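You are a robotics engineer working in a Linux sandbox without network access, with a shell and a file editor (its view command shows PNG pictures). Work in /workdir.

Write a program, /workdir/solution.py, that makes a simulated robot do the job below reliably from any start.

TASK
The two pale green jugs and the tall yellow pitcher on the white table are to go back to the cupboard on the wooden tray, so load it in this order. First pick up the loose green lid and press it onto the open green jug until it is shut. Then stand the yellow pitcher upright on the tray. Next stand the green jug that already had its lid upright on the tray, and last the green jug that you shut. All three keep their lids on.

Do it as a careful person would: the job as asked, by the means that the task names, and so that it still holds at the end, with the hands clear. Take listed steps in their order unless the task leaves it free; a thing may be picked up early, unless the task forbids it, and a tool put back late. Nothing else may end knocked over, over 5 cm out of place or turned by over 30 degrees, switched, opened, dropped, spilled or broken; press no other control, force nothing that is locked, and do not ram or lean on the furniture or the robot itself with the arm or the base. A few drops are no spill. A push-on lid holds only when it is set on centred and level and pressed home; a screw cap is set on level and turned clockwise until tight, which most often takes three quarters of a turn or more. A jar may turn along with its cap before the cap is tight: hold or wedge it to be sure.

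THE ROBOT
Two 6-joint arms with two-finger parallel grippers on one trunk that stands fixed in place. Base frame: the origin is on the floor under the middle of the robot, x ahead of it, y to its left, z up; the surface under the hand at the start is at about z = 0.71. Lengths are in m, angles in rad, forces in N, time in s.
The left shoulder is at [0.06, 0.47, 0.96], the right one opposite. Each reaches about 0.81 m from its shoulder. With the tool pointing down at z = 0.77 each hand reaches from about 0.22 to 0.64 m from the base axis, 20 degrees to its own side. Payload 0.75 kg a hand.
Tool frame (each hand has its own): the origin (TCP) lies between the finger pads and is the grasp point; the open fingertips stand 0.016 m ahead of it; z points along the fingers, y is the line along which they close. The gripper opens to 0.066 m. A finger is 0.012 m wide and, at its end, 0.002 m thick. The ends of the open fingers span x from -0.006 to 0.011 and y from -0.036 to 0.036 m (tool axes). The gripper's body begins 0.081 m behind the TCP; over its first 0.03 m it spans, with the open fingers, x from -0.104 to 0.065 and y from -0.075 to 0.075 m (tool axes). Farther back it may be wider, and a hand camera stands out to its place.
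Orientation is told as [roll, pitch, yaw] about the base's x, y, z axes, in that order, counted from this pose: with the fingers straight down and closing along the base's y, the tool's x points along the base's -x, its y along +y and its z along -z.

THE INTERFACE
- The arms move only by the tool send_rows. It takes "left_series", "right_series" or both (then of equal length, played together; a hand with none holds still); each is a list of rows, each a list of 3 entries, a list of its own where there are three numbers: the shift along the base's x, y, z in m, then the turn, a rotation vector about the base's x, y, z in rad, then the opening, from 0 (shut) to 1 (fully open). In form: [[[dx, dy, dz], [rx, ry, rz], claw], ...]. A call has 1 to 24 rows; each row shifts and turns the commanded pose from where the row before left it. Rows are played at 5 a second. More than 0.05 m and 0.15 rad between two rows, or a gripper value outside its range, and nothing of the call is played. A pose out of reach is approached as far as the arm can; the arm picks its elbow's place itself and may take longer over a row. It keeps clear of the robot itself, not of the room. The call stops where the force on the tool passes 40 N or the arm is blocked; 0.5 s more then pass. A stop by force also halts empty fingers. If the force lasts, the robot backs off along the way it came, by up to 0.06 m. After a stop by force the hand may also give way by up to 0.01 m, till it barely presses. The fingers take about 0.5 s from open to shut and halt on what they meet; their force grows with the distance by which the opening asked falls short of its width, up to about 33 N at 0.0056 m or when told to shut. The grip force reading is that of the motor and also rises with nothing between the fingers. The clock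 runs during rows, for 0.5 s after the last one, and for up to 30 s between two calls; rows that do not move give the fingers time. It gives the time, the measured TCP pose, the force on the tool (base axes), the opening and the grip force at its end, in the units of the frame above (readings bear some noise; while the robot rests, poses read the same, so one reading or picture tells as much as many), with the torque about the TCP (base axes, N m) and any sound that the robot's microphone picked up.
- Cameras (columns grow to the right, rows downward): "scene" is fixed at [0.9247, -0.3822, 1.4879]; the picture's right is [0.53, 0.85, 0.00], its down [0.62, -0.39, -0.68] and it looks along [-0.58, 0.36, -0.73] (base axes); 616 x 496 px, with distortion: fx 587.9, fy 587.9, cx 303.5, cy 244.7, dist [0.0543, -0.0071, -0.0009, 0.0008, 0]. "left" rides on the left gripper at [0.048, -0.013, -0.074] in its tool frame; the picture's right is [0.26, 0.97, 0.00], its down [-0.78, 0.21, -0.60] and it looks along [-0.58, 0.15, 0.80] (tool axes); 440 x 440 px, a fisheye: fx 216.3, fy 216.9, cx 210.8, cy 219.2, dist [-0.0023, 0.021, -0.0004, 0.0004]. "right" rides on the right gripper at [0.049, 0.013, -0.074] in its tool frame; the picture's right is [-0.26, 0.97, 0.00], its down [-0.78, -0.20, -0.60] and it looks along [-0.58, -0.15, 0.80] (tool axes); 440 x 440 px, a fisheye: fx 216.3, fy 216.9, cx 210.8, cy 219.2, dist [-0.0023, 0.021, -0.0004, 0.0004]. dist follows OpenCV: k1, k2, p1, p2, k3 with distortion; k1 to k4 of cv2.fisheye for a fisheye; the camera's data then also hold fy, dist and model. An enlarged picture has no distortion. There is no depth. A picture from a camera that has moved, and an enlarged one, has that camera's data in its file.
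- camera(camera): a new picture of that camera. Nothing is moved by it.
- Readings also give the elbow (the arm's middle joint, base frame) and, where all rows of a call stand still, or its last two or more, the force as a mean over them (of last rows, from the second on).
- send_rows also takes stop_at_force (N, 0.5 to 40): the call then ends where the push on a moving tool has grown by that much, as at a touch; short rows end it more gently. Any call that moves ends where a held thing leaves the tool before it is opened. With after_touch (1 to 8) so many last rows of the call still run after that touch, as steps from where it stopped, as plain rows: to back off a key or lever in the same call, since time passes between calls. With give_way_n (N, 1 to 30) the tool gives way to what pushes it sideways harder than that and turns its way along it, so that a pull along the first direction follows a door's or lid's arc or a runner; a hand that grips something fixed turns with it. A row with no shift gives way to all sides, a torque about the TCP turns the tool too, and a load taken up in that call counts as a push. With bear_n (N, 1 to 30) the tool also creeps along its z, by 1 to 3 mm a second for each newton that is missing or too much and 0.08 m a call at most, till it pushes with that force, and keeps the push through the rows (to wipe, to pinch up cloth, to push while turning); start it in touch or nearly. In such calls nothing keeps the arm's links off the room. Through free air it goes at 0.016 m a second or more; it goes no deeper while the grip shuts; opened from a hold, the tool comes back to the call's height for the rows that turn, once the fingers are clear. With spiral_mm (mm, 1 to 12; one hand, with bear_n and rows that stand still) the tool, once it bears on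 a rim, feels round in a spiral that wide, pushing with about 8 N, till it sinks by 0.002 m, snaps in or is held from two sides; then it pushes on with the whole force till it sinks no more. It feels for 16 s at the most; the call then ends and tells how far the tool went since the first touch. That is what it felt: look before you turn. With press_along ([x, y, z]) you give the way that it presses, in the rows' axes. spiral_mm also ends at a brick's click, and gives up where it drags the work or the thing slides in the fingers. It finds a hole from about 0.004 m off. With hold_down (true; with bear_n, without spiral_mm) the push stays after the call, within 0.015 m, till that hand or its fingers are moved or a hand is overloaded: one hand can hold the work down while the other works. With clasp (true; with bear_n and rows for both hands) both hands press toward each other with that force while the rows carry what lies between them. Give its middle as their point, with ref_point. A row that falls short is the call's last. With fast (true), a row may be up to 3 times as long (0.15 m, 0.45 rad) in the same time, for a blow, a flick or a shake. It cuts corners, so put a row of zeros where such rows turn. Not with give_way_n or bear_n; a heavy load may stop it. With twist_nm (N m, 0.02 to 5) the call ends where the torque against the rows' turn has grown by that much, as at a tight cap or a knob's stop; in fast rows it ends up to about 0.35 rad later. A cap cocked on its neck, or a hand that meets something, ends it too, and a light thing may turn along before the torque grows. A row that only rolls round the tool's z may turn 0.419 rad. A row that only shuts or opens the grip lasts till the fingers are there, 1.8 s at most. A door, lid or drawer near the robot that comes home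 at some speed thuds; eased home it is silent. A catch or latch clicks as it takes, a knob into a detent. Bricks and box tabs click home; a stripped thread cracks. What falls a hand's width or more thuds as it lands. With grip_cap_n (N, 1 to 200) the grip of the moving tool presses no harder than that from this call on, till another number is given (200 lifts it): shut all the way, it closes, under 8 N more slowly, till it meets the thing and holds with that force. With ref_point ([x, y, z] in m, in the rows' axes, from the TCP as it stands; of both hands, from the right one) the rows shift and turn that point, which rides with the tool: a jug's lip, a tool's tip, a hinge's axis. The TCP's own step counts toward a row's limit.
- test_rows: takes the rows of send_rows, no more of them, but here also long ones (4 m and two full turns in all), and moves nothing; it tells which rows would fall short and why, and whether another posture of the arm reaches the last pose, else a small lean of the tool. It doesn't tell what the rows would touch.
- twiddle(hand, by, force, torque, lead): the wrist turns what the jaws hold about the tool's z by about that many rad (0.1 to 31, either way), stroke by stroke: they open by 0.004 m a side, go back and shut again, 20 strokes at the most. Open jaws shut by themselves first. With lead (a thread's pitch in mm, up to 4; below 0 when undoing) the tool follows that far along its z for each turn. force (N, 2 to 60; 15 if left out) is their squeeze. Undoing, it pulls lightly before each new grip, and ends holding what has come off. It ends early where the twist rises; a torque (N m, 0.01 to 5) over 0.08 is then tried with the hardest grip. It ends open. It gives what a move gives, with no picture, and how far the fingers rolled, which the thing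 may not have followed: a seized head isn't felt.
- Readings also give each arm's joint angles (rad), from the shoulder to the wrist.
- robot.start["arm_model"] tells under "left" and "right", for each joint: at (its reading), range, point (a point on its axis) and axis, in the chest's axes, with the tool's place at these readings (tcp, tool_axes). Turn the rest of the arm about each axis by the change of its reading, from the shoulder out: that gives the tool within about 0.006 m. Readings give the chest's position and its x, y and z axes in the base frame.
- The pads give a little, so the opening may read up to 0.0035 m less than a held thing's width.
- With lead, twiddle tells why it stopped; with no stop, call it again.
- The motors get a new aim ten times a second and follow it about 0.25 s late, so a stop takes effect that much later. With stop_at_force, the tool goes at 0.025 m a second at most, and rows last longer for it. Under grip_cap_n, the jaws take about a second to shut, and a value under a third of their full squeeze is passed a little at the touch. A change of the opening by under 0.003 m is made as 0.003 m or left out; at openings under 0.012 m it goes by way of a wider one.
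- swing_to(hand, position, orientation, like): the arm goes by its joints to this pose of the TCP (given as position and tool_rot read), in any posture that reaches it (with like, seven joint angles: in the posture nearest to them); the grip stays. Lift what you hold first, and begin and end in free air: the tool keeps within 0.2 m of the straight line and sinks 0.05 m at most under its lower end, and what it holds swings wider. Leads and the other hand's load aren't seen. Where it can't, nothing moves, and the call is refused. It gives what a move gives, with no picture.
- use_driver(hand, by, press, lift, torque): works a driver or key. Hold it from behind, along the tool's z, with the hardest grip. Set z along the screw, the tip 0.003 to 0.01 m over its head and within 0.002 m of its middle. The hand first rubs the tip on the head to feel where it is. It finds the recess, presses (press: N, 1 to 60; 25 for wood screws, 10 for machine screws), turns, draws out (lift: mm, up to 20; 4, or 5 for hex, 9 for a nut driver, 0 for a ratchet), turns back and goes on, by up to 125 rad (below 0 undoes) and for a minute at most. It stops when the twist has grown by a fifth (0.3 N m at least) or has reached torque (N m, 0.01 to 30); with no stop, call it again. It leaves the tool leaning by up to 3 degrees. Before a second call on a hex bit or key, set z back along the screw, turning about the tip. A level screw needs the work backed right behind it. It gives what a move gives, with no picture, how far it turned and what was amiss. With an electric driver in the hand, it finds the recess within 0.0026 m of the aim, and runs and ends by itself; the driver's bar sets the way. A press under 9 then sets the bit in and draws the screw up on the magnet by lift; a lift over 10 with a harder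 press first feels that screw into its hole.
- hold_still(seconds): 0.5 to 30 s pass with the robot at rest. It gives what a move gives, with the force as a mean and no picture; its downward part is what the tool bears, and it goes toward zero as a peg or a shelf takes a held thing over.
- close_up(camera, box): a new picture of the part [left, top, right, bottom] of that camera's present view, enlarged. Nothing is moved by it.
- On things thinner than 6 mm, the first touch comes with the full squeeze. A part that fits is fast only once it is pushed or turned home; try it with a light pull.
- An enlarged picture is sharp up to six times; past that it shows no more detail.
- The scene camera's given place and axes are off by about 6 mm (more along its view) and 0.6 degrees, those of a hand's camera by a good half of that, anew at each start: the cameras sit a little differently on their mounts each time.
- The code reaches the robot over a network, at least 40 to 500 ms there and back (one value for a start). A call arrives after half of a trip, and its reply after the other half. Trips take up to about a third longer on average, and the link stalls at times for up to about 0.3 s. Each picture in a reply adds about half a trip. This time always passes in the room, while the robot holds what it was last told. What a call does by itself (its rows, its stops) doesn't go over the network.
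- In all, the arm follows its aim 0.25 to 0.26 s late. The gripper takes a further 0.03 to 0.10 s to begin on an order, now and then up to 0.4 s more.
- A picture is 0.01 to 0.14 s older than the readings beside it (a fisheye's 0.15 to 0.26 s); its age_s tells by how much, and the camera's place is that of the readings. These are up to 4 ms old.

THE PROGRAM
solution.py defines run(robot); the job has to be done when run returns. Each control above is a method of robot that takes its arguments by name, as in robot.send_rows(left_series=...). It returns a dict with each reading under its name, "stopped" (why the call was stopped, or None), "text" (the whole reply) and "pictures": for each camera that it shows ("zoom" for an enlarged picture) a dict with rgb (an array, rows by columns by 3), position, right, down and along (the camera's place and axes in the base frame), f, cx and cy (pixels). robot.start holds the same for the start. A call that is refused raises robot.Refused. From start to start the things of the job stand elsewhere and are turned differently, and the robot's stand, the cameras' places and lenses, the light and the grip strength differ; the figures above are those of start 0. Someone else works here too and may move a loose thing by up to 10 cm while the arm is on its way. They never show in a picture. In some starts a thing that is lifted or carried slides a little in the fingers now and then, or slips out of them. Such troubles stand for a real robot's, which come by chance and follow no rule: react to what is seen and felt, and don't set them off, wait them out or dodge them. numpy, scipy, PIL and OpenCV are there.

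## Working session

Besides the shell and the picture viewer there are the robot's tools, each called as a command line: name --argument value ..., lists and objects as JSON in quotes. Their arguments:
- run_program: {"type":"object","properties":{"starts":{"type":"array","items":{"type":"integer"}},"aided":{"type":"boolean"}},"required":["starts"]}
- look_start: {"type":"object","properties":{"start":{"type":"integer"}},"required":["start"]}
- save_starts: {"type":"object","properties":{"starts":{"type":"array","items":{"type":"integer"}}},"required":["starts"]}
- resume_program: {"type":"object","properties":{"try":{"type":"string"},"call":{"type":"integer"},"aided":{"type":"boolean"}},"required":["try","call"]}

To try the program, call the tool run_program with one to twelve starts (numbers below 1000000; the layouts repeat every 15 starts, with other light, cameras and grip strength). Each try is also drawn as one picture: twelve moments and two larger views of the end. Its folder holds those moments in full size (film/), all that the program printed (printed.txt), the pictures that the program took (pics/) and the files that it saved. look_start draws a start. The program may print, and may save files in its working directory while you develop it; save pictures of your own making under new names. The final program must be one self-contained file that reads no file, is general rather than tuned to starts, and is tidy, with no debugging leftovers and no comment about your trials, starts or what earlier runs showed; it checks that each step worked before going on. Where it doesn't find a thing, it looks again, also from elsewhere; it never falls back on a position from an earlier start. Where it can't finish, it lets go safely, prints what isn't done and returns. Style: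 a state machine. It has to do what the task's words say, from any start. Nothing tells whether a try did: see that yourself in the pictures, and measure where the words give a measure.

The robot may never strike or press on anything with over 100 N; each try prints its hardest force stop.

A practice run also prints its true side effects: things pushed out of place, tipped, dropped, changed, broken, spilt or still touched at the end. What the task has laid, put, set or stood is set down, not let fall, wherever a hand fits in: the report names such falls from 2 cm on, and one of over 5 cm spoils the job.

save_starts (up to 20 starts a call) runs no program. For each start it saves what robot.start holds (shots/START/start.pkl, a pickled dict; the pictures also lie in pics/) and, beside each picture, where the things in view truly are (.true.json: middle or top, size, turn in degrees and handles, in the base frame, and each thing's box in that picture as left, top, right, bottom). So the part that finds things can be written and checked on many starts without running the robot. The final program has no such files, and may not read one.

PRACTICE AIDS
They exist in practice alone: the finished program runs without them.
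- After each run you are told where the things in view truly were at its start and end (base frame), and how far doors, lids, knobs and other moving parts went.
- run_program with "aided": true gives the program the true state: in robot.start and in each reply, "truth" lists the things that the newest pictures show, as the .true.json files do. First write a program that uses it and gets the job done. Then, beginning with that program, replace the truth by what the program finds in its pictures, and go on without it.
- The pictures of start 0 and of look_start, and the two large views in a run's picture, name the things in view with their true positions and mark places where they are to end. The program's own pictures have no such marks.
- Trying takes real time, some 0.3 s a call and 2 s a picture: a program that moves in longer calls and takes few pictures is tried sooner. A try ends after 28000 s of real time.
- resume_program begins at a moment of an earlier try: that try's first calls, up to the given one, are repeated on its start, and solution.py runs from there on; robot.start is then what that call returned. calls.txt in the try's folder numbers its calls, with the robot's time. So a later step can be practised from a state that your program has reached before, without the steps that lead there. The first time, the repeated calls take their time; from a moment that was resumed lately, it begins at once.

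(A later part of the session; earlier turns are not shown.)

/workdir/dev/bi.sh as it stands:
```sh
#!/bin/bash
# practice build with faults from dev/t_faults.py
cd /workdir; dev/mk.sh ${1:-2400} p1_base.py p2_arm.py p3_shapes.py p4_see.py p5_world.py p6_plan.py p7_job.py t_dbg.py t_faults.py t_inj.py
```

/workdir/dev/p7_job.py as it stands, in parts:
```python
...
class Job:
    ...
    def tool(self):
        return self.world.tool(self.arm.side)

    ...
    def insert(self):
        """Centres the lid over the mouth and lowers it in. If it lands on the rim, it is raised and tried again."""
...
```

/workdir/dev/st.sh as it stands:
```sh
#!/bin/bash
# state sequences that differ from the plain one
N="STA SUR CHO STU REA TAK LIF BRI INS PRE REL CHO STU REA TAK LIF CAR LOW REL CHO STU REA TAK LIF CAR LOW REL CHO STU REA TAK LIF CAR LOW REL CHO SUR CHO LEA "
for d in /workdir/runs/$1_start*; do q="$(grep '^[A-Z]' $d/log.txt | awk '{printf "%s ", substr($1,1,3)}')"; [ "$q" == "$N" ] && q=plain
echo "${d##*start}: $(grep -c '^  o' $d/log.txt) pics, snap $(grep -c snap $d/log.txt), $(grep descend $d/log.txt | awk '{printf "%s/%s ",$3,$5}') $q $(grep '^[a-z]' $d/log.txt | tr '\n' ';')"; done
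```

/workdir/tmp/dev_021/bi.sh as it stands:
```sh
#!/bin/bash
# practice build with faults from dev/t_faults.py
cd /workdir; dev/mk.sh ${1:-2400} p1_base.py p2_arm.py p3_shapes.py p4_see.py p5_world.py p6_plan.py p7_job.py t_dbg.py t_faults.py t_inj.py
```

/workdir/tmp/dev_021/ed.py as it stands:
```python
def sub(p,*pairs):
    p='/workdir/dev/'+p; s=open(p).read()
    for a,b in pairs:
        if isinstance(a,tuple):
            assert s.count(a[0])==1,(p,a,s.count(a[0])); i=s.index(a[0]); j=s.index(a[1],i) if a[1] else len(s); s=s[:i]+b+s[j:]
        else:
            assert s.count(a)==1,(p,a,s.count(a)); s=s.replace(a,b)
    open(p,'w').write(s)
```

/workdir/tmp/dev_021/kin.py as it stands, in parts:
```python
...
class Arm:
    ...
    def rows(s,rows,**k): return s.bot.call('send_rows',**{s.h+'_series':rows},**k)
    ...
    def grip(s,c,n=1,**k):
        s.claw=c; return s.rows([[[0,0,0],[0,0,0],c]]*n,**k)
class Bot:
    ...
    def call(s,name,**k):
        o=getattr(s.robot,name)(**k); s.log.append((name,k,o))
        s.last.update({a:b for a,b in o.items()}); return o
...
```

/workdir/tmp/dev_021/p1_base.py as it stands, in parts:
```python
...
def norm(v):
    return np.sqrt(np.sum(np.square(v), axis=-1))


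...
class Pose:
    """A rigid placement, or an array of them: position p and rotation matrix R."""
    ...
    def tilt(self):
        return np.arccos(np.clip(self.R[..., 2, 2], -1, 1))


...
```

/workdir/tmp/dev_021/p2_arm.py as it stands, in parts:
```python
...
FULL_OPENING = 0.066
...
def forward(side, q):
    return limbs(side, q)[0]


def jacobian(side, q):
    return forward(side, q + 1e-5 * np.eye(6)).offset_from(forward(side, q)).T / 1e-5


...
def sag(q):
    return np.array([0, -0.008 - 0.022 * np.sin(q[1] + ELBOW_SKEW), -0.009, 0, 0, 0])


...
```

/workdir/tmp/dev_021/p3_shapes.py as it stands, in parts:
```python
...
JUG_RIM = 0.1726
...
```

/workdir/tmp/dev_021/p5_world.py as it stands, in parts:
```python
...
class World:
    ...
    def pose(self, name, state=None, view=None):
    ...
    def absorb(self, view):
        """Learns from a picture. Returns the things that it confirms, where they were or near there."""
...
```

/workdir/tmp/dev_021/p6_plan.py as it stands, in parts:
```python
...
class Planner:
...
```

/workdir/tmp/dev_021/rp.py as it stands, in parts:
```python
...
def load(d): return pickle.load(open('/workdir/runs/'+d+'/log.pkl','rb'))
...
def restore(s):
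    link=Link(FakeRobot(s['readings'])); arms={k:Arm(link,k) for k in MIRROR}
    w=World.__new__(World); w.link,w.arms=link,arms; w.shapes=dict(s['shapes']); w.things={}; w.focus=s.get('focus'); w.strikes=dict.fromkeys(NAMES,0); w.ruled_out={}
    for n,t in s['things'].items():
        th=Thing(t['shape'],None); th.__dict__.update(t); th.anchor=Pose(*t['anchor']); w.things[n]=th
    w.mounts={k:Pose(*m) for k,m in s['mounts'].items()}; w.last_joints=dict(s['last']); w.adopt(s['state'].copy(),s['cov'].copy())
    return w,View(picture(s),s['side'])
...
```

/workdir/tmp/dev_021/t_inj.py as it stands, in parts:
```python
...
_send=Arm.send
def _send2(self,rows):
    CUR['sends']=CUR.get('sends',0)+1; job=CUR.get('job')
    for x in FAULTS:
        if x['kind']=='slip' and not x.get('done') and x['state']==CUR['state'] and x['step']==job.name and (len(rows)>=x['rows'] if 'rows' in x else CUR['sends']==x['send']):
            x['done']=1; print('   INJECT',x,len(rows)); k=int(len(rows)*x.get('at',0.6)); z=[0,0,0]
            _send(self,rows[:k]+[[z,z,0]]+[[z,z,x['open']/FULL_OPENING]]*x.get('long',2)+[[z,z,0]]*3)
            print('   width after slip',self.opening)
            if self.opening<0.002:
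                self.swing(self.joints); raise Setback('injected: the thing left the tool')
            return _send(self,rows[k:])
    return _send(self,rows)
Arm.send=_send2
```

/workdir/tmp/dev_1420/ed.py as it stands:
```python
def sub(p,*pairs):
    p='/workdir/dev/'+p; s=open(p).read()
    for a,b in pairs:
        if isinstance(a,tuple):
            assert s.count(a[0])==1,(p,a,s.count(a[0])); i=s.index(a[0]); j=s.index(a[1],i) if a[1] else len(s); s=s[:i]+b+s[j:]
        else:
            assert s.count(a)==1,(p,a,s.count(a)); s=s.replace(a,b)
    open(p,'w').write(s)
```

View /workdir/tmp/m1.png

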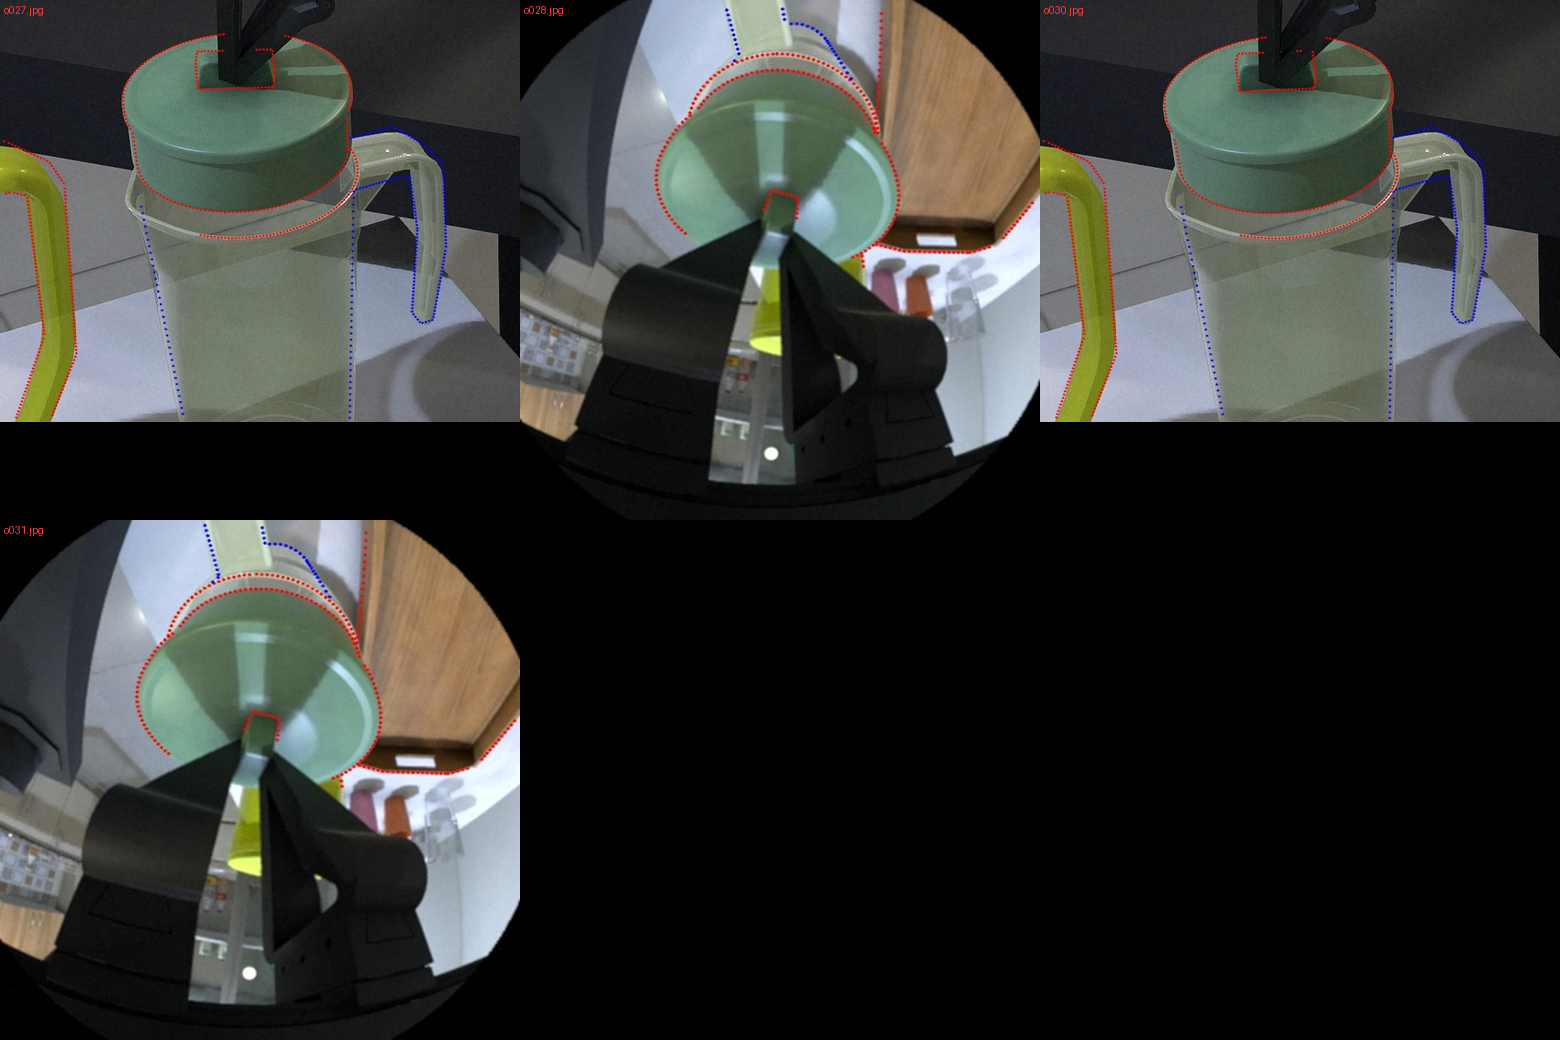

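```bash
cd /workdir; export OMP_NUM_THREADS=1; cat > dev/ti.py <<'E'
import sys; sys.path.insert(0,'/workdir/dev')
from rp import *
S,T=load(sys.argv[1]); a,b=int(sys.argv[2]),int(sys.argv[3])
s=[s for s in S if s['step']=='insert'][2]; w,v=restore(s); w.absorb(v); jug=w.pose('open jug').p; g=w.grip('lid')
for t in T:
    if a<=t['n']<=b:
        q=t['q']; tool=Pose(t['tool'],forward(t['side'],q).R); lid=tool@g; lag=t['cmd']-q-sag(q); J=jacobian(t['side'],q)
        print(t['n'],t['state'][:3],'lid',np.round((lid.p-jug-[0,0,JUG_RIM])*1000,1),'tilt %.1f'%np.degrees(lid.tilt),'lagxyz',np.round(J[:3]@lag*1000),'f',t['f'],'lag',np.round(lag*1000))
E
python3 dev/ti.py 023_start439177 54 76; python3 dev/ti.py 023_start439177 126 152
```

```text
55 ins lid [0.2 0.5 9.4] tilt 0.2 lagxyz [ 3.  6. 12.] f [12.2, -28.9, 2.3] lag [ -9. -25.   4.   1.  21.  78.]
56 ins lid [ 1.4 -0.6 10.3] tilt 0.6 lagxyz [ 1.  4. -5.] f [-7.0, 15.2, -4.7] lag [-4.  9. -9. -2. 27. 76.]
57 ins lid [ 0.2 -0.2 11.1] tilt 0.4 lagxyz [  1.   5. -10.] f [-9.5, 22.0, -4.9] lag [ -5.  18. -10.   1.  31.  71.]
58 ins lid [-2.5 -0.8  8.9] tilt 0.4 lagxyz [  4.   6. -13.] f [-11.8, 23.9, -4.9] lag [-8. 21. -8. -5. 28. 77.]
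59 ins lid [0.7 0.4 4. ] tilt 0.3 lagxyz [  4.   8. -15.] f [1.2, -5.8, 5.8] lag [-9. 16.  8. -7. 20. 85.]
60 ins lid [ 0.9  1.1 -0.2] tilt 0.3 lagxyz [2. 6. 3.] f [9.2, -19.5, 3.1] lag [ -7. -15.  14.   1.  12.  80.]
61 ins lid [ 1.1 -0.6 -1.3] tilt 0.3 lagxyz [-0.  6.  2.] f [11.9, -25.2, 5.3] lag [ -4. -15.  18.   1.  13.  80.]
62 ins lid [ 1.2 -0.9 -1.8] tilt 0.6 lagxyz [ -2.   7. -10.] f [9.9, -17.5, 9.0] lag [-2.  4. 14.  1. 21. 88.]
63 ins lid [ 0.9 -1.2 -2.1] tilt 0.6 lagxyz [ -2.   6. -17.] f [8.2, -14.2, 9.5] lag [-2. 22. -1.  2. 35. 89.]
64 ins lid [ 0.4  0.  -2. ] tilt 0.4 lagxyz [ -2.   6. -21.] f [-5.8, 16.5, 1.1] lag [-3. 30. -2.  6. 36. 88.]
65 ins lid [-0.3  0.3 -2.4] tilt 0.1 lagxyz [ -1.   7. -25.] f [-7.7, 17.9, 2.5] lag [-6. 36.  0.  9. 31. 87.]
66 ins lid [ 0.9 -0.6 -3.3] tilt 0.3 lagxyz [ -1.   9. -31.] f [3.5, -9.9, 14.6] lag [-7. 37. 12.  8. 28. 85.]
67 ins lid [ 2.8 -1.4 -3.7] tilt 0.8 lagxyz [  2.   8. -10.] f [8.5, -17.9, 9.1] lag [-8.  7.  8.  3. 26. 79.]
68 ins lid [-0.9  2.3  7.8] tilt 0.5 lagxyz [1. 4. 3.] f [-3.9, 9.9, -6.7] lag [ -4.   1. -17.   0.  34.  81.]
69 ins lid [-0.2 -0.2 13.9] tilt 0.1 lagxyz [ 1.  4. -4.] f [-7.6, 17.5, -6.2] lag [ -5.   9. -12.  -1.  30.  81.]
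70 ins lid [-0.3 -0.7 14.5] tilt 0.2 lagxyz [  1.   6. -10.] f [3.4, -9.6, 5.5] lag [-5. 10.  4. -1. 22. 81.]
71 ins lid [-0.4 -0.3 10.6] tilt 0.2 lagxyz [ 2.  6. -8.] f [4.3, -10.4, 5.0] lag [-6. 11. -2. -3. 29. 80.]
72 ins lid [-0.9  0.1 12.9] tilt 0.2 lagxyz [ 3.  5. -6.] f [-10.0, 20.3, -5.7] lag [-7. 11. -9. -5. 27. 80.]
73 ins lid [ 0.6 -0.1 13.1] tilt 0.1 lagxyz [  2.   6. -10.] f [4.5, -9.4, 5.7] lag [-7. 10.  5. -2. 21. 74.]
74 ins lid [ 0.6  0.3 10.5] tilt 0.2 lagxyz [ 1.  6. -9.] f [5.7, -10.5, 5.1] lag [-7. 10.  2.  6. 24. 72.]
75 ins lid [-1.8 -0.5 14. ] tilt 0.4 lagxyz [ 3.  5. -1.] f [1.0, -2.0, -0.4] lag [-8. -1. -2. -0. 21. 72.]
76 ins lid [ 1.   0.2 11.6] tilt 0.3 lagxyz [ 3.  6. -4.] f [-1.6, 5.8, -2.0] lag [-9. -1.  7.  2. 19. 71.]
126 ins lid [-0.4 -5.2 10.1] tilt 5.8 lagxyz [ 4.  6. 11.] f [7.8, -18.1, -2.2] lag [ -8. -25.   8.  -6.  13.  77.]
127 ins lid [-0.3 -5.  11.2] tilt 6.0 lagxyz [ 3.  6. 13.] f [11.1, -24.9, 1.1] lag [ -8. -25.   4.  -5.  18.  79.]
131 ins lid [-0.4 -3.4 16.7] tilt 4.2 lagxyz [  2.   4. -12.] f [-10.3, 22.3, -3.8] lag [-3. 17. -1. -7. 17. 85.]
132 ins lid [-0.2 -2.3 13.5] tilt 3.7 lagxyz [  2.   4. -12.] f [-11.0, 23.1, -4.5] lag [-7. 19. -6.  4. 22. 77.]
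133 ins lid [-1.2 -2.8 11. ] tilt 3.5 lagxyz [  3.   6. -16.] f [-2.2, 2.0, 3.2] lag [-10.  18.   8.   7.  16.  72.]
134 ins lid [-1.5 -2.6  6.9] tilt 3.6 lagxyz [  3.   6. -15.] f [1.1, -3.7, 6.3] lag [-8. 17.  7. -6. 16. 81.]
135 ins lid [-0.  -1.8  3.8] tilt 3.4 lagxyz [  1.   5. -15.] f [2.0, -3.6, 5.2] lag [ -2.  16.  10. -10.  12.  90.]
136 ins lid [-0.5 -1.9 -1.1] tilt 3.6 lagxyz [  1.   5. -14.] f [0.6, 0.0, 3.6] lag [-4. 17.  3. -3. 19. 81.]
137 ins lid [-1.1 -3.1 -1.5] tilt 3.8 lagxyz [  2.   6. -16.] f [1.1, -4.1, 5.6] lag [-8. 20.  4.  1. 18. 78.]
138 ins lid [-1.1 -2.5 -5.2] tilt 3.5 lagxyz [  3.   7. -16.] f [-1.4, 2.3, 3.0] lag [-9. 18.  6.  1. 17. 79.]
139 ins lid [-0.7 -2.3 -9.1] tilt 3.6 lagxyz [  3.   6. -15.] f [1.1, -4.3, 5.2] lag [-9. 19.  2. -2. 20. 85.]
140 ins lid [ -0.3  -2.8 -10.7] tilt 3.7 lagxyz [  3.   7. -16.] f [1.8, -2.6, 6.3] lag [-6. 19.  6. -7. 18. 85.]
141 ins lid [ -0.2  -2.2 -13.8] tilt 3.7 lagxyz [  1.   6. -16.] f [1.8, -3.6, 5.6] lag [-4. 21.  1. -8. 23. 84.]
142 ins lid [ -0.4  -1.6 -17.3] tilt 3.3 lagxyz [  0.   5. -15.] f [-1.5, 4.8, 2.7] lag [-4. 19.  4.  2. 18. 75.]
143 ins lid [ -2.1  -3.1 -19.3] tilt 3.5 lagxyz [  3.   7. -16.] f [0.1, -0.4, 4.5] lag [-9. 19.  9.  2. 12. 75.]
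144 ins lid [ -0.1  -3.7 -21.8] tilt 3.9 lagxyz [  3.   8. -17.] f [4.2, -10.0, 8.9] lag [-9. 18. 11. -3. 16. 77.]
145 ins lid [  0.2  -4.2 -22. ] tilt 4.1 lagxyz [  2.   9. -20.] f [-1.7, 1.8, 7.3] lag [-9. 20. 13. -2. 21. 80.]
146 ins lid [ -0.4  -3.5 -22.2] tilt 4.0 lagxyz [  1.  10. -23.] f [-1.8, 2.1, 4.6] lag [-7. 24. 13. -7. 28. 89.]
147 ins lid [ -0.5  -3.  -22.4] tilt 3.9 lagxyz [ -0.  10. -26.] f [8.2, -17.3, 13.0] lag [-4. 28. 12. -8. 30. 88.]
148 ins lid [ -0.5  -3.  -22.4] tilt 3.9 lagxyz [ -0.  10. -29.] f [4.4, -6.6, 11.7] lag [-5. 33. 12. -5. 30. 85.]
149 pre lid [ -0.6  -2.5 -22.5] tilt 3.7 lagxyz [ -1.  12. -33.] f [-1.5, 5.3, 9.9] lag [-6. 38. 16. -3. 32. 82.]
150 pre lid [ -0.7  -1.9 -22.4] tilt 3.6 lagxyz [ -2.  13. -38.] f [4.1, -7.6, 14.1] lag [-5. 42. 21. -5. 34. 84.]
151 pre lid [ -1.1  -1.5 -22.5] tilt 3.5 lagxyz [ -2.  14. -43.] f [8.7, -18.5, 18.5] lag [-5. 48. 24. -8. 37. 83.]
152 pre lid [ -1.5  -0.5 -23. ] tilt 3.1 lagxyz [ -2.  16. -47.] f [1.5, -4.3, 16.1] lag [-6. 52. 28. -5. 37. 83.]
```

```bash
cd /workdir; export OMP_NUM_THREADS=1; cat > dev/um.py <<'E'
# unaided runs: estimated jumps of standing things; tilts while carried
import sys; sys.path.insert(0,'/workdir/dev')
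from rp import *
blank=cv2.imencode('.png',np.zeros((4,4,3),np.uint8))[1]
for d in sorted(glob.glob('/workdir/runs/%s_start*'%sys.argv[1])):
    S,T=load(d.split('/')[-1]); o=[]; prev={}; tilt={}
    for k,s in enumerate(S):
        w,_=restore(dict(s,pic=dict(s['pic'],rgb=blank)))
        now={n:w.pose(n).p for n,t in w.things.items() if not t.carrier}
        ds={n:now[n]-prev[n] for n in now if n in prev}
        if ds:
            m=np.median(list(ds.values()),0)
            o+=['o%03d %s %s'%(k-1,n,np.round((x-m)*1000)[:2]) for n,x in ds.items() if norm(x-m)>0.015]
        prev=now
        for n,t in w.things.items():
            if t.carrier: tilt[n]=max(tilt.get(n,0),round(float(np.degrees(w.pose(n).tilt))))
    print(d.split('start')[-1],list(tilt.values()),o or '',end='; ')
E
python3 dev/um.py 021; python3 dev/um.py 023
```

```text
4000 [2, 2, 9, 2] ; 4001 [1, 2, 2, 1] ; 4002 [2, 3, 1, 2] ; 4003 [3, 2, 1, 2] ; 4004 [2, 3, 3, 2] ; 4005 [2, 7, 5, 1] ; 4006 [2, 2, 1, 2] ; 4007 [3, 1, 1, 2] ; 106841 [1, 1, 2, 1] ; 217554 [2, 4, 1, 1] ; 328460 [2, 3, 1, 1] ; 439177 [4, 2, 2, 1] ; 51003 [3, 1, 1, 1] ; 540982 [3, 1, 1, 2] ; 62719 [3, 2, 4, 1] ; 651395 [2, 3, 1, 1] ; 73408 [2, 3, 2, 1] ; 762806 [2, 2, 1, 2] ; 84127 [1, 1, 6, 6] ; 95236 [2, 2, 1, 2] ; 
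```

run_program --starts '[3005,3006,870015,981228,12366,23498,34515,45617]'

```text
start 3005: the program ran to its end; ended at 359 s after 246 calls; force stops 0; side effects: none; picture: runs/024_start3005/film.png
truly, at the start (base frame, m): jug middle [0.431, -0.39, 0.797], turned -90.0 degrees; pitcher middle [0.639, -0.38, 0.826], turned -90.0 degrees; tray top [0.54, -0.16, 0.719], turned 0.0 degrees; jug middle [0.422, 0.143, 0.797], turned 143.0 degrees; jug lid middle [0.41, 0.127, 0.882], turned 143.0 degrees; jug lid middle [0.48, -0.16, 0.745], turned -90.0 degrees; wooden tray middle [0.54, -0.16, 0.741], turned 0.0 degrees; pitcher lid middle [0.66, -0.38, 0.938], turned -90.0 degrees
truly, at the end (base frame, m): jug middle [0.405, -0.226, 0.806], turned -61.0 degrees; pitcher middle [0.64, -0.199, 0.835], turned -78.0 degrees; tray top [0.54, -0.16, 0.719], turned 0.0 degrees; jug middle [0.532, -0.084, 0.806], turned 133.0 degrees; jug lid middle [0.422, -0.217, 0.891], turned -49.0 degrees

start 3006: the program ran to its end; ended at 374 s after 251 calls; force stops 0; side effects: none; picture: runs/024_start3006/film.png
truly, at the start (base frame, m): jug middle [0.38, -0.237, 0.797], turned -90.0 degrees; pitcher middle [0.589, -0.227, 0.826], turned -90.0 degrees; tray top [0.49, -0.007, 0.719], turned 0.0 degrees; jug middle [0.322, 0.268, 0.797], turned 114.0 degrees; jug lid middle [0.304, 0.26, 0.882], turned 114.0 degrees; jug lid middle [0.43, -0.007, 0.745], turned -90.0 degrees; wooden tray middle [0.49, -0.007, 0.741], turned 0.0 degrees; pitcher lid middle [0.61, -0.227, 0.938], turned -90.0 degrees
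truly, at the end (base frame, m): jug middle [0.352, -0.069, 0.806], turned -74.0 degrees; pitcher middle [0.59, -0.051, 0.835], turned -78.0 degrees; tray top [0.49, -0.007, 0.719], turned 0.0 degrees; jug middle [0.486, 0.064, 0.806], turned 112.0 degrees

start 870015: the program ran to its end; ended at 386 s after 236 calls; force stops 0; side effects: none; picture: runs/024_start870015/film.png
truly, at the start (base frame, m): jug middle [0.38, -0.235, 0.797], turned -90.0 degrees; pitcher middle [0.589, -0.225, 0.826], turned -90.0 degrees; tray top [0.49, -0.005, 0.719], turned 0.0 degrees; jug middle [0.35, 0.243, 0.797], turned 164.0 degrees; jug lid middle [0.344, 0.224, 0.882], turned 164.0 degrees; pitcher lid middle [0.61, -0.225, 0.938], turned -90.0 degrees; jug lid middle [0.43, -0.005, 0.745], turned -90.0 degrees; wooden tray middle [0.49, -0.005, 0.741], turned 0.0 degrees
truly, at the end (base frame, m): jug middle [0.355, -0.069, 0.806], turned -75.0 degrees; pitcher middle [0.573, -0.054, 0.835], turned -61.0 degrees; tray top [0.49, -0.005, 0.719], turned 0.0 degrees; jug middle [0.457, 0.068, 0.806], turned -142.0 degrees

start 981228: the program ran to its end; ended at 359 s after 251 calls; force stops 0; side effects: none; picture: runs/024_start981228/film.png
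truly, at the start (base frame, m): jug middle [0.43, -0.272, 0.797], turned -90.0 degrees; pitcher middle [0.639, -0.262, 0.826], turned -90.0 degrees; tray top [0.54, -0.042, 0.719], turned 0.0 degrees; jug middle [0.391, 0.214, 0.797], turned -105.0 degrees; jug lid middle [0.41, 0.209, 0.882], turned -105.0 degrees; jug lid middle [0.48, -0.042, 0.745], turned -90.0 degrees; wooden tray middle [0.54, -0.042, 0.741], turned 0.0 degrees; pitcher lid middle [0.66, -0.262, 0.938], turned -90.0 degrees
truly, at the end (base frame, m): jug middle [0.402, -0.107, 0.806], turned -76.0 degrees; pitcher middle [0.646, -0.087, 0.835], turned -76.0 degrees; tray top [0.54, -0.042, 0.719], turned 0.0 degrees; jug middle [0.524, 0.021, 0.806], turned -101.0 degrees

start 12366: the program ran to its end; ended at 374 s after 252 calls; force stops 0; side effects: none; picture: runs/024_start12366/film.png
truly, at the start (base frame, m): jug middle [0.38, -0.237, 0.797], turned -90.0 degrees; pitcher middle [0.589, -0.227, 0.826], turned -90.0 degrees; tray top [0.49, -0.007, 0.719], turned 0.0 degrees; jug middle [0.322, 0.268, 0.797], turned 114.0 degrees; jug lid middle [0.304, 0.26, 0.882], turned 114.0 degrees; pitcher lid middle [0.61, -0.227, 0.938], turned -90.0 degrees; jug lid middle [0.43, -0.007, 0.745], turned -90.0 degrees; wooden tray middle [0.49, -0.007, 0.741], turned 0.0 degrees
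truly, at the end (base frame, m): jug middle [0.354, -0.071, 0.806], turned -78.0 degrees; pitcher middle [0.573, -0.058, 0.835], turned -61.0 degrees; tray top [0.49, -0.007, 0.719], turned 0.0 degrees; jug middle [0.485, 0.06, 0.806], turned 112.0 degrees

start 23498: the program ran to its end; ended at 469 s after 244 calls; force stops 0; side effects: none; picture: runs/024_start23498/film.png
truly, at the start (base frame, m): jug middle [0.431, -0.334, 0.797], turned -90.0 degrees; pitcher middle [0.639, -0.324, 0.826], turned -90.0 degrees; tray top [0.54, -0.104, 0.719], turned 0.0 degrees; jug middle [0.374, 0.235, 0.797], turned 159.0 degrees; jug lid middle [0.367, 0.217, 0.882], turned 159.0 degrees; pitcher lid middle [0.66, -0.324, 0.938], turned -90.0 degrees; jug lid middle [0.48, -0.104, 0.745], turned -90.0 degrees; wooden tray middle [0.54, -0.104, 0.741], turned 0.0 degrees
truly, at the end (base frame, m): jug middle [0.409, -0.17, 0.806], turned -61.0 degrees; pitcher middle [0.64, -0.148, 0.835], turned -76.0 degrees; tray top [0.54, -0.104, 0.719], turned 0.0 degrees; jug middle [0.533, -0.036, 0.806], turned 117.0 degrees

start 34515: the program ran to its end; ended at 380 s after 248 calls; force stops 0; side effects: none; picture: runs/024_start34515/film.png
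truly, at the start (base frame, m): jug middle [0.38, -0.235, 0.797], turned -90.0 degrees; pitcher middle [0.589, -0.225, 0.826], turned -90.0 degrees; tray top [0.49, -0.005, 0.719], turned 0.0 degrees; jug middle [0.35, 0.243, 0.797], turned 164.0 degrees; jug lid middle [0.344, 0.224, 0.882], turned 164.0 degrees; jug lid middle [0.43, -0.005, 0.745], turned -90.0 degrees; pitcher lid middle [0.61, -0.225, 0.938], turned -90.0 degrees; wooden tray middle [0.49, -0.005, 0.741], turned 0.0 degrees
truly, at the end (base frame, m): jug middle [0.352, -0.069, 0.806], turned -75.0 degrees; pitcher middle [0.572, -0.053, 0.835], turned -61.0 degrees; tray top [0.49, -0.005, 0.719], turned 0.0 degrees; jug middle [0.481, 0.063, 0.806], turned 114.0 degrees

start 45617: the program ran to its end; ended at 402 s after 266 calls; force stops 0; side effects: none; picture: runs/024_start45617/film.png
truly, at the start (base frame, m): jug middle [0.338, -0.14, 0.797], turned -135.0 degrees; pitcher middle [0.493, -0.281, 0.826], turned -135.0 degrees; tray top [0.578, -0.055, 0.719], turned -45.0 degrees; jug middle [0.662, 0.242, 0.797], turned -34.0 degrees; pitcher lid middle [0.508, -0.296, 0.938], turned -135.0 degrees; jug lid middle [0.536, -0.013, 0.745], turned -135.0 degrees; wooden tray middle [0.578, -0.055, 0.741], turned -45.0 degrees
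truly, at the end (base frame, m): jug middle [0.439, -0.001, 0.806], turned -124.0 degrees; pitcher middle [0.605, -0.158, 0.835], turned -77.0 degrees; tray top [0.578, -0.055, 0.719], turned -45.0 degrees; jug middle [0.597, -0.012, 0.806], turned -33.0 degrees
```

```bash
cd /workdir; export OMP_NUM_THREADS=1; dev/st.sh 024; python3 dev/um.py 024; cp -r dev tmp/dev_024
```

```text
12366: 103 pics, snap 1, 25.2/1.9 3.6/7.1 2.5/8.5 2.2/10.4  plain 
23498: 100 pics, snap 1, 26.5/-0.1 1.5/5.3 2.1/10.3 4.5/8.6  plain 
3005: 100 pics, snap 1, 25.2/-0.6 0.2/6.5 0.0/12.0 1.1/4.9  plain 
3006: 103 pics, snap 1, 24.9/2.4 2.1/6.4 1.4/8.7 1.3/7.5  STA SUR CHO STU REA TAK LIF BRI INS PRE REL CHO STU REA TAK LIF CAR LOW REL CHO STU REA REA TAK LIF CAR LOW REL CHO STU REA TAK LIF CAR LOW REL CHO SUR CHO LEA  
34515: 100 pics, snap 1, 25.2/4.4 2.1/6.4 -1.1/7.7 1.3/7.2  plain 
45617: 105 pics, snap 1, 25.3/8.2 2.4/6.6 0.4/9.2 2.3/7.1  plain 
870015: 97 pics, snap 1, 25.0/-0.7 2.4/9.2 2.6/7.2 2.5/10.2  plain 
981228: 100 pics, snap 1, 25.4/1.4 5.7/10.1 -1.4/9.2 0.6/7.2  plain 
12366 [2, 2, 4, 4] ; 23498 [2, 3, 2, 2] ; 3005 [2, 4, 1, 1] ; 3006 [2, 7, 1, 1] ; 34515 [2, 1, 2, 1] ; 45617 [3, 1, 1, 1] ; 870015 [2, 2, 3, 1] ; 981228 [2, 2, 1, 1] ; 
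```

```bash
cd /workdir; export OMP_NUM_THREADS=1; python3 - <<'E'
import sys; sys.path.insert(0,'dev')
from ed import sub
sub('t_inj.py',
("            _send(self,rows[:k]+[[z,z,0]]+[[z,z,x['open']/FULL_OPENING]]*x.get('long',2)+[[z,z,0]]*3)\n",
"""            if 'cap' in x:
                _send(self,rows[:k]+[[z,z,0]]); key=self.side+'_series'
                print('   weak',self.link.call('send_rows',grip_cap_n=x['cap'],**{key:[[z,z,0]]*x.get('long',2)})['stopped'],self.opening)
                self.link.call('send_rows',grip_cap_n=200,**{key:[[z,z,0]]*3})
            else: _send(self,rows[:k]+[[z,z,0]]+[[z,z,x['open']/FULL_OPENING]]*x.get('long',2)+[[z,z,0]]*3)
"""),
("Arm.send=_send2\n","""Arm.send=_send2
_hg=Planner.handle_grasps
Planner.handle_grasps=lambda self,name: [] if any(x['kind']=='rib' and x['step']==name for x in FAULTS) else _hg(self,name)
"""))
E
cat > dev/t_faults.py <<'E'
def mv(state,step,things,by,blind=0): return dict(kind='move',state=state,step=step,things=things.split(','),by=by,blind=blind)
def sl(state,step,open_,**k): return dict(kind='slip',state=state,step=step,open=open_,**k)
def rib(step): return dict(kind='rib',step=step)
INJ={
3007:[rib('pitcher'),rib('lidded jug'),rib('open jug')],
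3008:[sl('carry','pitcher',0,cap=10,rows=9,at=0.5),sl('carry','lidded jug',0,cap=4,rows=9,at=0.5),sl('lift','open jug',0,cap=2,send=1,at=1)],
3009:[sl('lift','pitcher',0,cap=4,send=1,at=1),sl('lower','lidded jug',0,cap=1.5,send=1,at=1),mv('reach','open jug','open jug',(0.0,-0.03,0.0),3)],
}
E
dev/bi.sh 500
```

```text
built
```

run_program --starts '[3007,3008,3009]' --aided true

```text
start 3007: the program ran to its end; ended at 329 s after 250 calls; force stops 0; side effects: none; picture: runs/025_start3007/film.png
truly, at the start (base frame, m): jug middle [0.302, -0.095, 0.797], turned -135.0 degrees; pitcher middle [0.456, -0.235, 0.826], turned -135.0 degrees; tray top [0.542, -0.01, 0.719], turned -45.0 degrees; jug middle [0.611, 0.333, 0.797], turned 129.0 degrees; pitcher lid middle [0.471, -0.25, 0.938], turned -135.0 degrees; jug lid middle [0.499, 0.033, 0.745], turned -135.0 degrees; jug lid middle [0.596, 0.32, 0.882], turned 129.0 degrees; wooden tray middle [0.542, -0.01, 0.741], turned -45.0 degrees
truly, at the end (base frame, m): jug middle [0.405, 0.049, 0.806], turned -150.0 degrees; pitcher middle [0.565, -0.095, 0.835], turned -121.0 degrees; tray top [0.542, -0.01, 0.719], turned -45.0 degrees; jug middle [0.588, 0.039, 0.806], turned 76.0 degrees

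start 3008: the program ran to its end; ended at 348 s after 250 calls; force stops 0; side effects: none; picture: runs/025_start3008/film.png
truly, at the start (base frame, m): jug middle [0.43, -0.334, 0.797], turned -90.0 degrees; pitcher middle [0.639, -0.324, 0.826], turned -90.0 degrees; tray top [0.54, -0.104, 0.719], turned 0.0 degrees; jug middle [0.374, 0.235, 0.797], turned 159.0 degrees; jug lid middle [0.367, 0.217, 0.882], turned 159.0 degrees; pitcher lid middle [0.66, -0.324, 0.938], turned -90.0 degrees; jug lid middle [0.48, -0.104, 0.745], turned -90.0 degrees; wooden tray middle [0.54, -0.104, 0.741], turned 0.0 degrees
truly, at the end (base frame, m): jug middle [0.404, -0.171, 0.806], turned -66.0 degrees; pitcher middle [0.64, -0.149, 0.835], turned -74.0 degrees; tray top [0.54, -0.104, 0.719], turned 0.0 degrees; jug middle [0.538, -0.028, 0.806], turned 173.0 degrees

start 3009: the program ran to its end; ended at 450 s after 276 calls; force stops 0; side effects: none; picture: runs/025_start3009/film.png
truly, at the start (base frame, m): jug middle [0.43, -0.394, 0.797], turned -90.0 degrees; pitcher middle [0.639, -0.384, 0.826], turned -90.0 degrees; tray top [0.54, -0.164, 0.719], turned 0.0 degrees; jug middle [0.393, 0.135, 0.797], turned -132.0 degrees; jug lid middle [0.407, 0.122, 0.882], turned -132.0 degrees; pitcher lid middle [0.66, -0.384, 0.938], turned -90.0 degrees; jug lid middle [0.48, -0.164, 0.745], turned -90.0 degrees; wooden tray middle [0.54, -0.164, 0.741], turned 0.0 degrees
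truly, at the end (base frame, m): jug middle [0.402, -0.224, 0.806], turned -84.0 degrees; pitcher middle [0.632, -0.219, 0.835], turned -33.0 degrees; jug middle [0.5, -0.106, 0.806], turned -90.0 degrees; jug lid middle [0.421, -0.223, 0.891], turned -69.0 degrees
take: the open jug is not in the fingers
```

```bash
cd /workdir; export OMP_NUM_THREADS=1; python3 dev/sm.py 025 g; for s in 3008 3009; do grep -A9 "INJECT" runs/025_start$s/log.txt | grep -v "scene" | cut -c1-150; done;  grep -B1 -A3 "^LOWER" runs/025_start3007/log.txt | grep -v scene | cut -c1-140
```

```text
025_start3007 103 | 26/6 0/1 1/6 0/7 | l 1 25 d s0 rib v 0.7; r 1 35 d s0 rib v -3.8; l 1 45 d s0 rib v -3.8; l 1 35 d s0 rib v -3.5 | o023 bring SLIDE lid [ 6. -1.  7.] t2; o052 release pitcher(6 -1 -1 y0 t0) | 
025_start3008 97 | 25/-0 4/8 -0/9 3/7 | r 1 15 d s0 rib v 1.0; r 1 70 U s0 v -0.2; l -1 70 d s0 v -1.4; r 1 80 U s0 v -0.1 | o042 lower SLIDE pitcher [-9. -9. -8.] t4 | 
025_start3009 111 | 25/4 6/7 2/10 2/6 | r 1 15 d s0 rib v 1.0; r 1 70 U s11 v -0.5; l 1 70 U s11 v -0.3; r 1 80 U s0 v -0.1; r -1 80 d s0 v -0.7 | o044 lower SLIDE pitcher [ 2. 13. 10.] t1; o076 recover open jug(-5 -1 0 y-10 t0) | ['take: the open jug is not in the fingers']
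   INJECT {'kind': 'slip', 'state': 'carry', 'step': 'pitcher', 'open': 0, 'cap': 10, 'rows': 9, 'at': 0.5, 'done': 1} 10
   weak None 0.0118
   width after slip 0.011
LOWER pitcher call 104 t 143 w 0.0110
  o044 right 0.5s -P(-0.4 -9.4 z-3.7 t3.8/4.0 0) -T +J(9.1 -2.1 1) -O
  o047 right 0.6s -P(4.9 -3.7 z-2.4 t0.3/1.0 -1) -T +J(9.2 -2.2 0) -O
--
   INJECT {'kind': 'slip', 'state': 'carry', 'step': 'lidded jug', 'open': 0, 'cap': 4, 'rows': 9, 'at': 0.5, 'done': 1} 12
   weak None 0.0095
   width after slip 0.008
LOWER lidded jug call 162 t 231 w 0.0080
  o063 left 0.3s -P -T -J(11.5 -0.3 z1.1 t2.8/3.0 0) -O
  o066 left 0.3s -P -T -J(10.0 -2.8 z2.8 t0.5/0.0 1) -O
--
   INJECT {'kind': 'slip', 'state': 'lift', 'step': 'open jug', 'open': 0, 'cap': 2, 'send': 1, 'at': 1, 'done': 1} 10
   weak None 0.0101
   width after slip 0.0072
  o082 right 0.3s -P -T -O(0.6 5.4 z-1.6 t4.0/4.0 0) -J
CARRY open jug call 216 t 304 w 0.0072
LOWER open jug call 218 t 313 w 0.0072
   INJECT {'kind': 'slip', 'state': 'lift', 'step': 'pitcher', 'open': 0, 'cap': 4, 'send': 1, 'at': 1, 'done': 1} 6
   weak None 0.0138
   width after slip 0.0111
  o043 right 0.5s -P(-13.9 -5.4 z-3.6 t4.1/4.0 -1) -T -J -O
CARRY pitcher call 102 t 160 w 0.0111
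LOWER pitcher call 104 t 169 w 0.0111
--
   INJECT {'kind': 'slip', 'state': 'lower', 'step': 'lidded jug', 'open': 0, 'cap': 1.5, 'send': 1, 'at': 1, 'done': 1} 5
   weak None 0.0105
   width after slip 0.0078
  o071 left 0.7s -P -T +J(-5.1 -6.3 z0.3 t3.1/3.0 -3) +O(-7.3 -1.7 -2)
   descend below 2.3 strain 9.8
RELEASE lidded jug call 182 t 281 w 0.0081
--
   INJECT {'kind': 'move', 'state': 'reach', 'step': 'open jug', 'things': ['open jug'], 'by': (0.0, -0.03, 0.0), 'blind': 3, 'done': 1}
REACH open jug call 192 t 304 w 0.0659
   grasp right 1 lean 80 U skew 0 handle v -0.1
   blind
   blind
TAKE open jug call 195 t 314 w 0.0659
   blind
take: the open jug is not in the fingers
RECOVER open jug call 201 t 324 w 0.0000
CARRY pitcher call 116 t 152 w 0.0089
LOWER pitcher call 120 t 164 w 0.0089
  o047 right 0.3s +P(5.2 0.3 z-0.7 t0.5/1.0 -1) -T +J(2.9 1.7 0) -O
--
CARRY lidded jug call 167 t 225 w 0.0092
LOWER lidded jug call 169 t 232 w 0.0092
  o069 left 0.3s -P +J(5.1 2.8 z-1.9 t0.2/0.0 0) -O -T
--
CARRY open jug call 218 t 289 w 0.0092
LOWER open jug call 220 t 297 w 0.0092
  o091 left 0.3s -P +J(4.2 -0.1 -0) +O(5.2 -0.4 z-0.3 t0.9/1.0 1) -T
```

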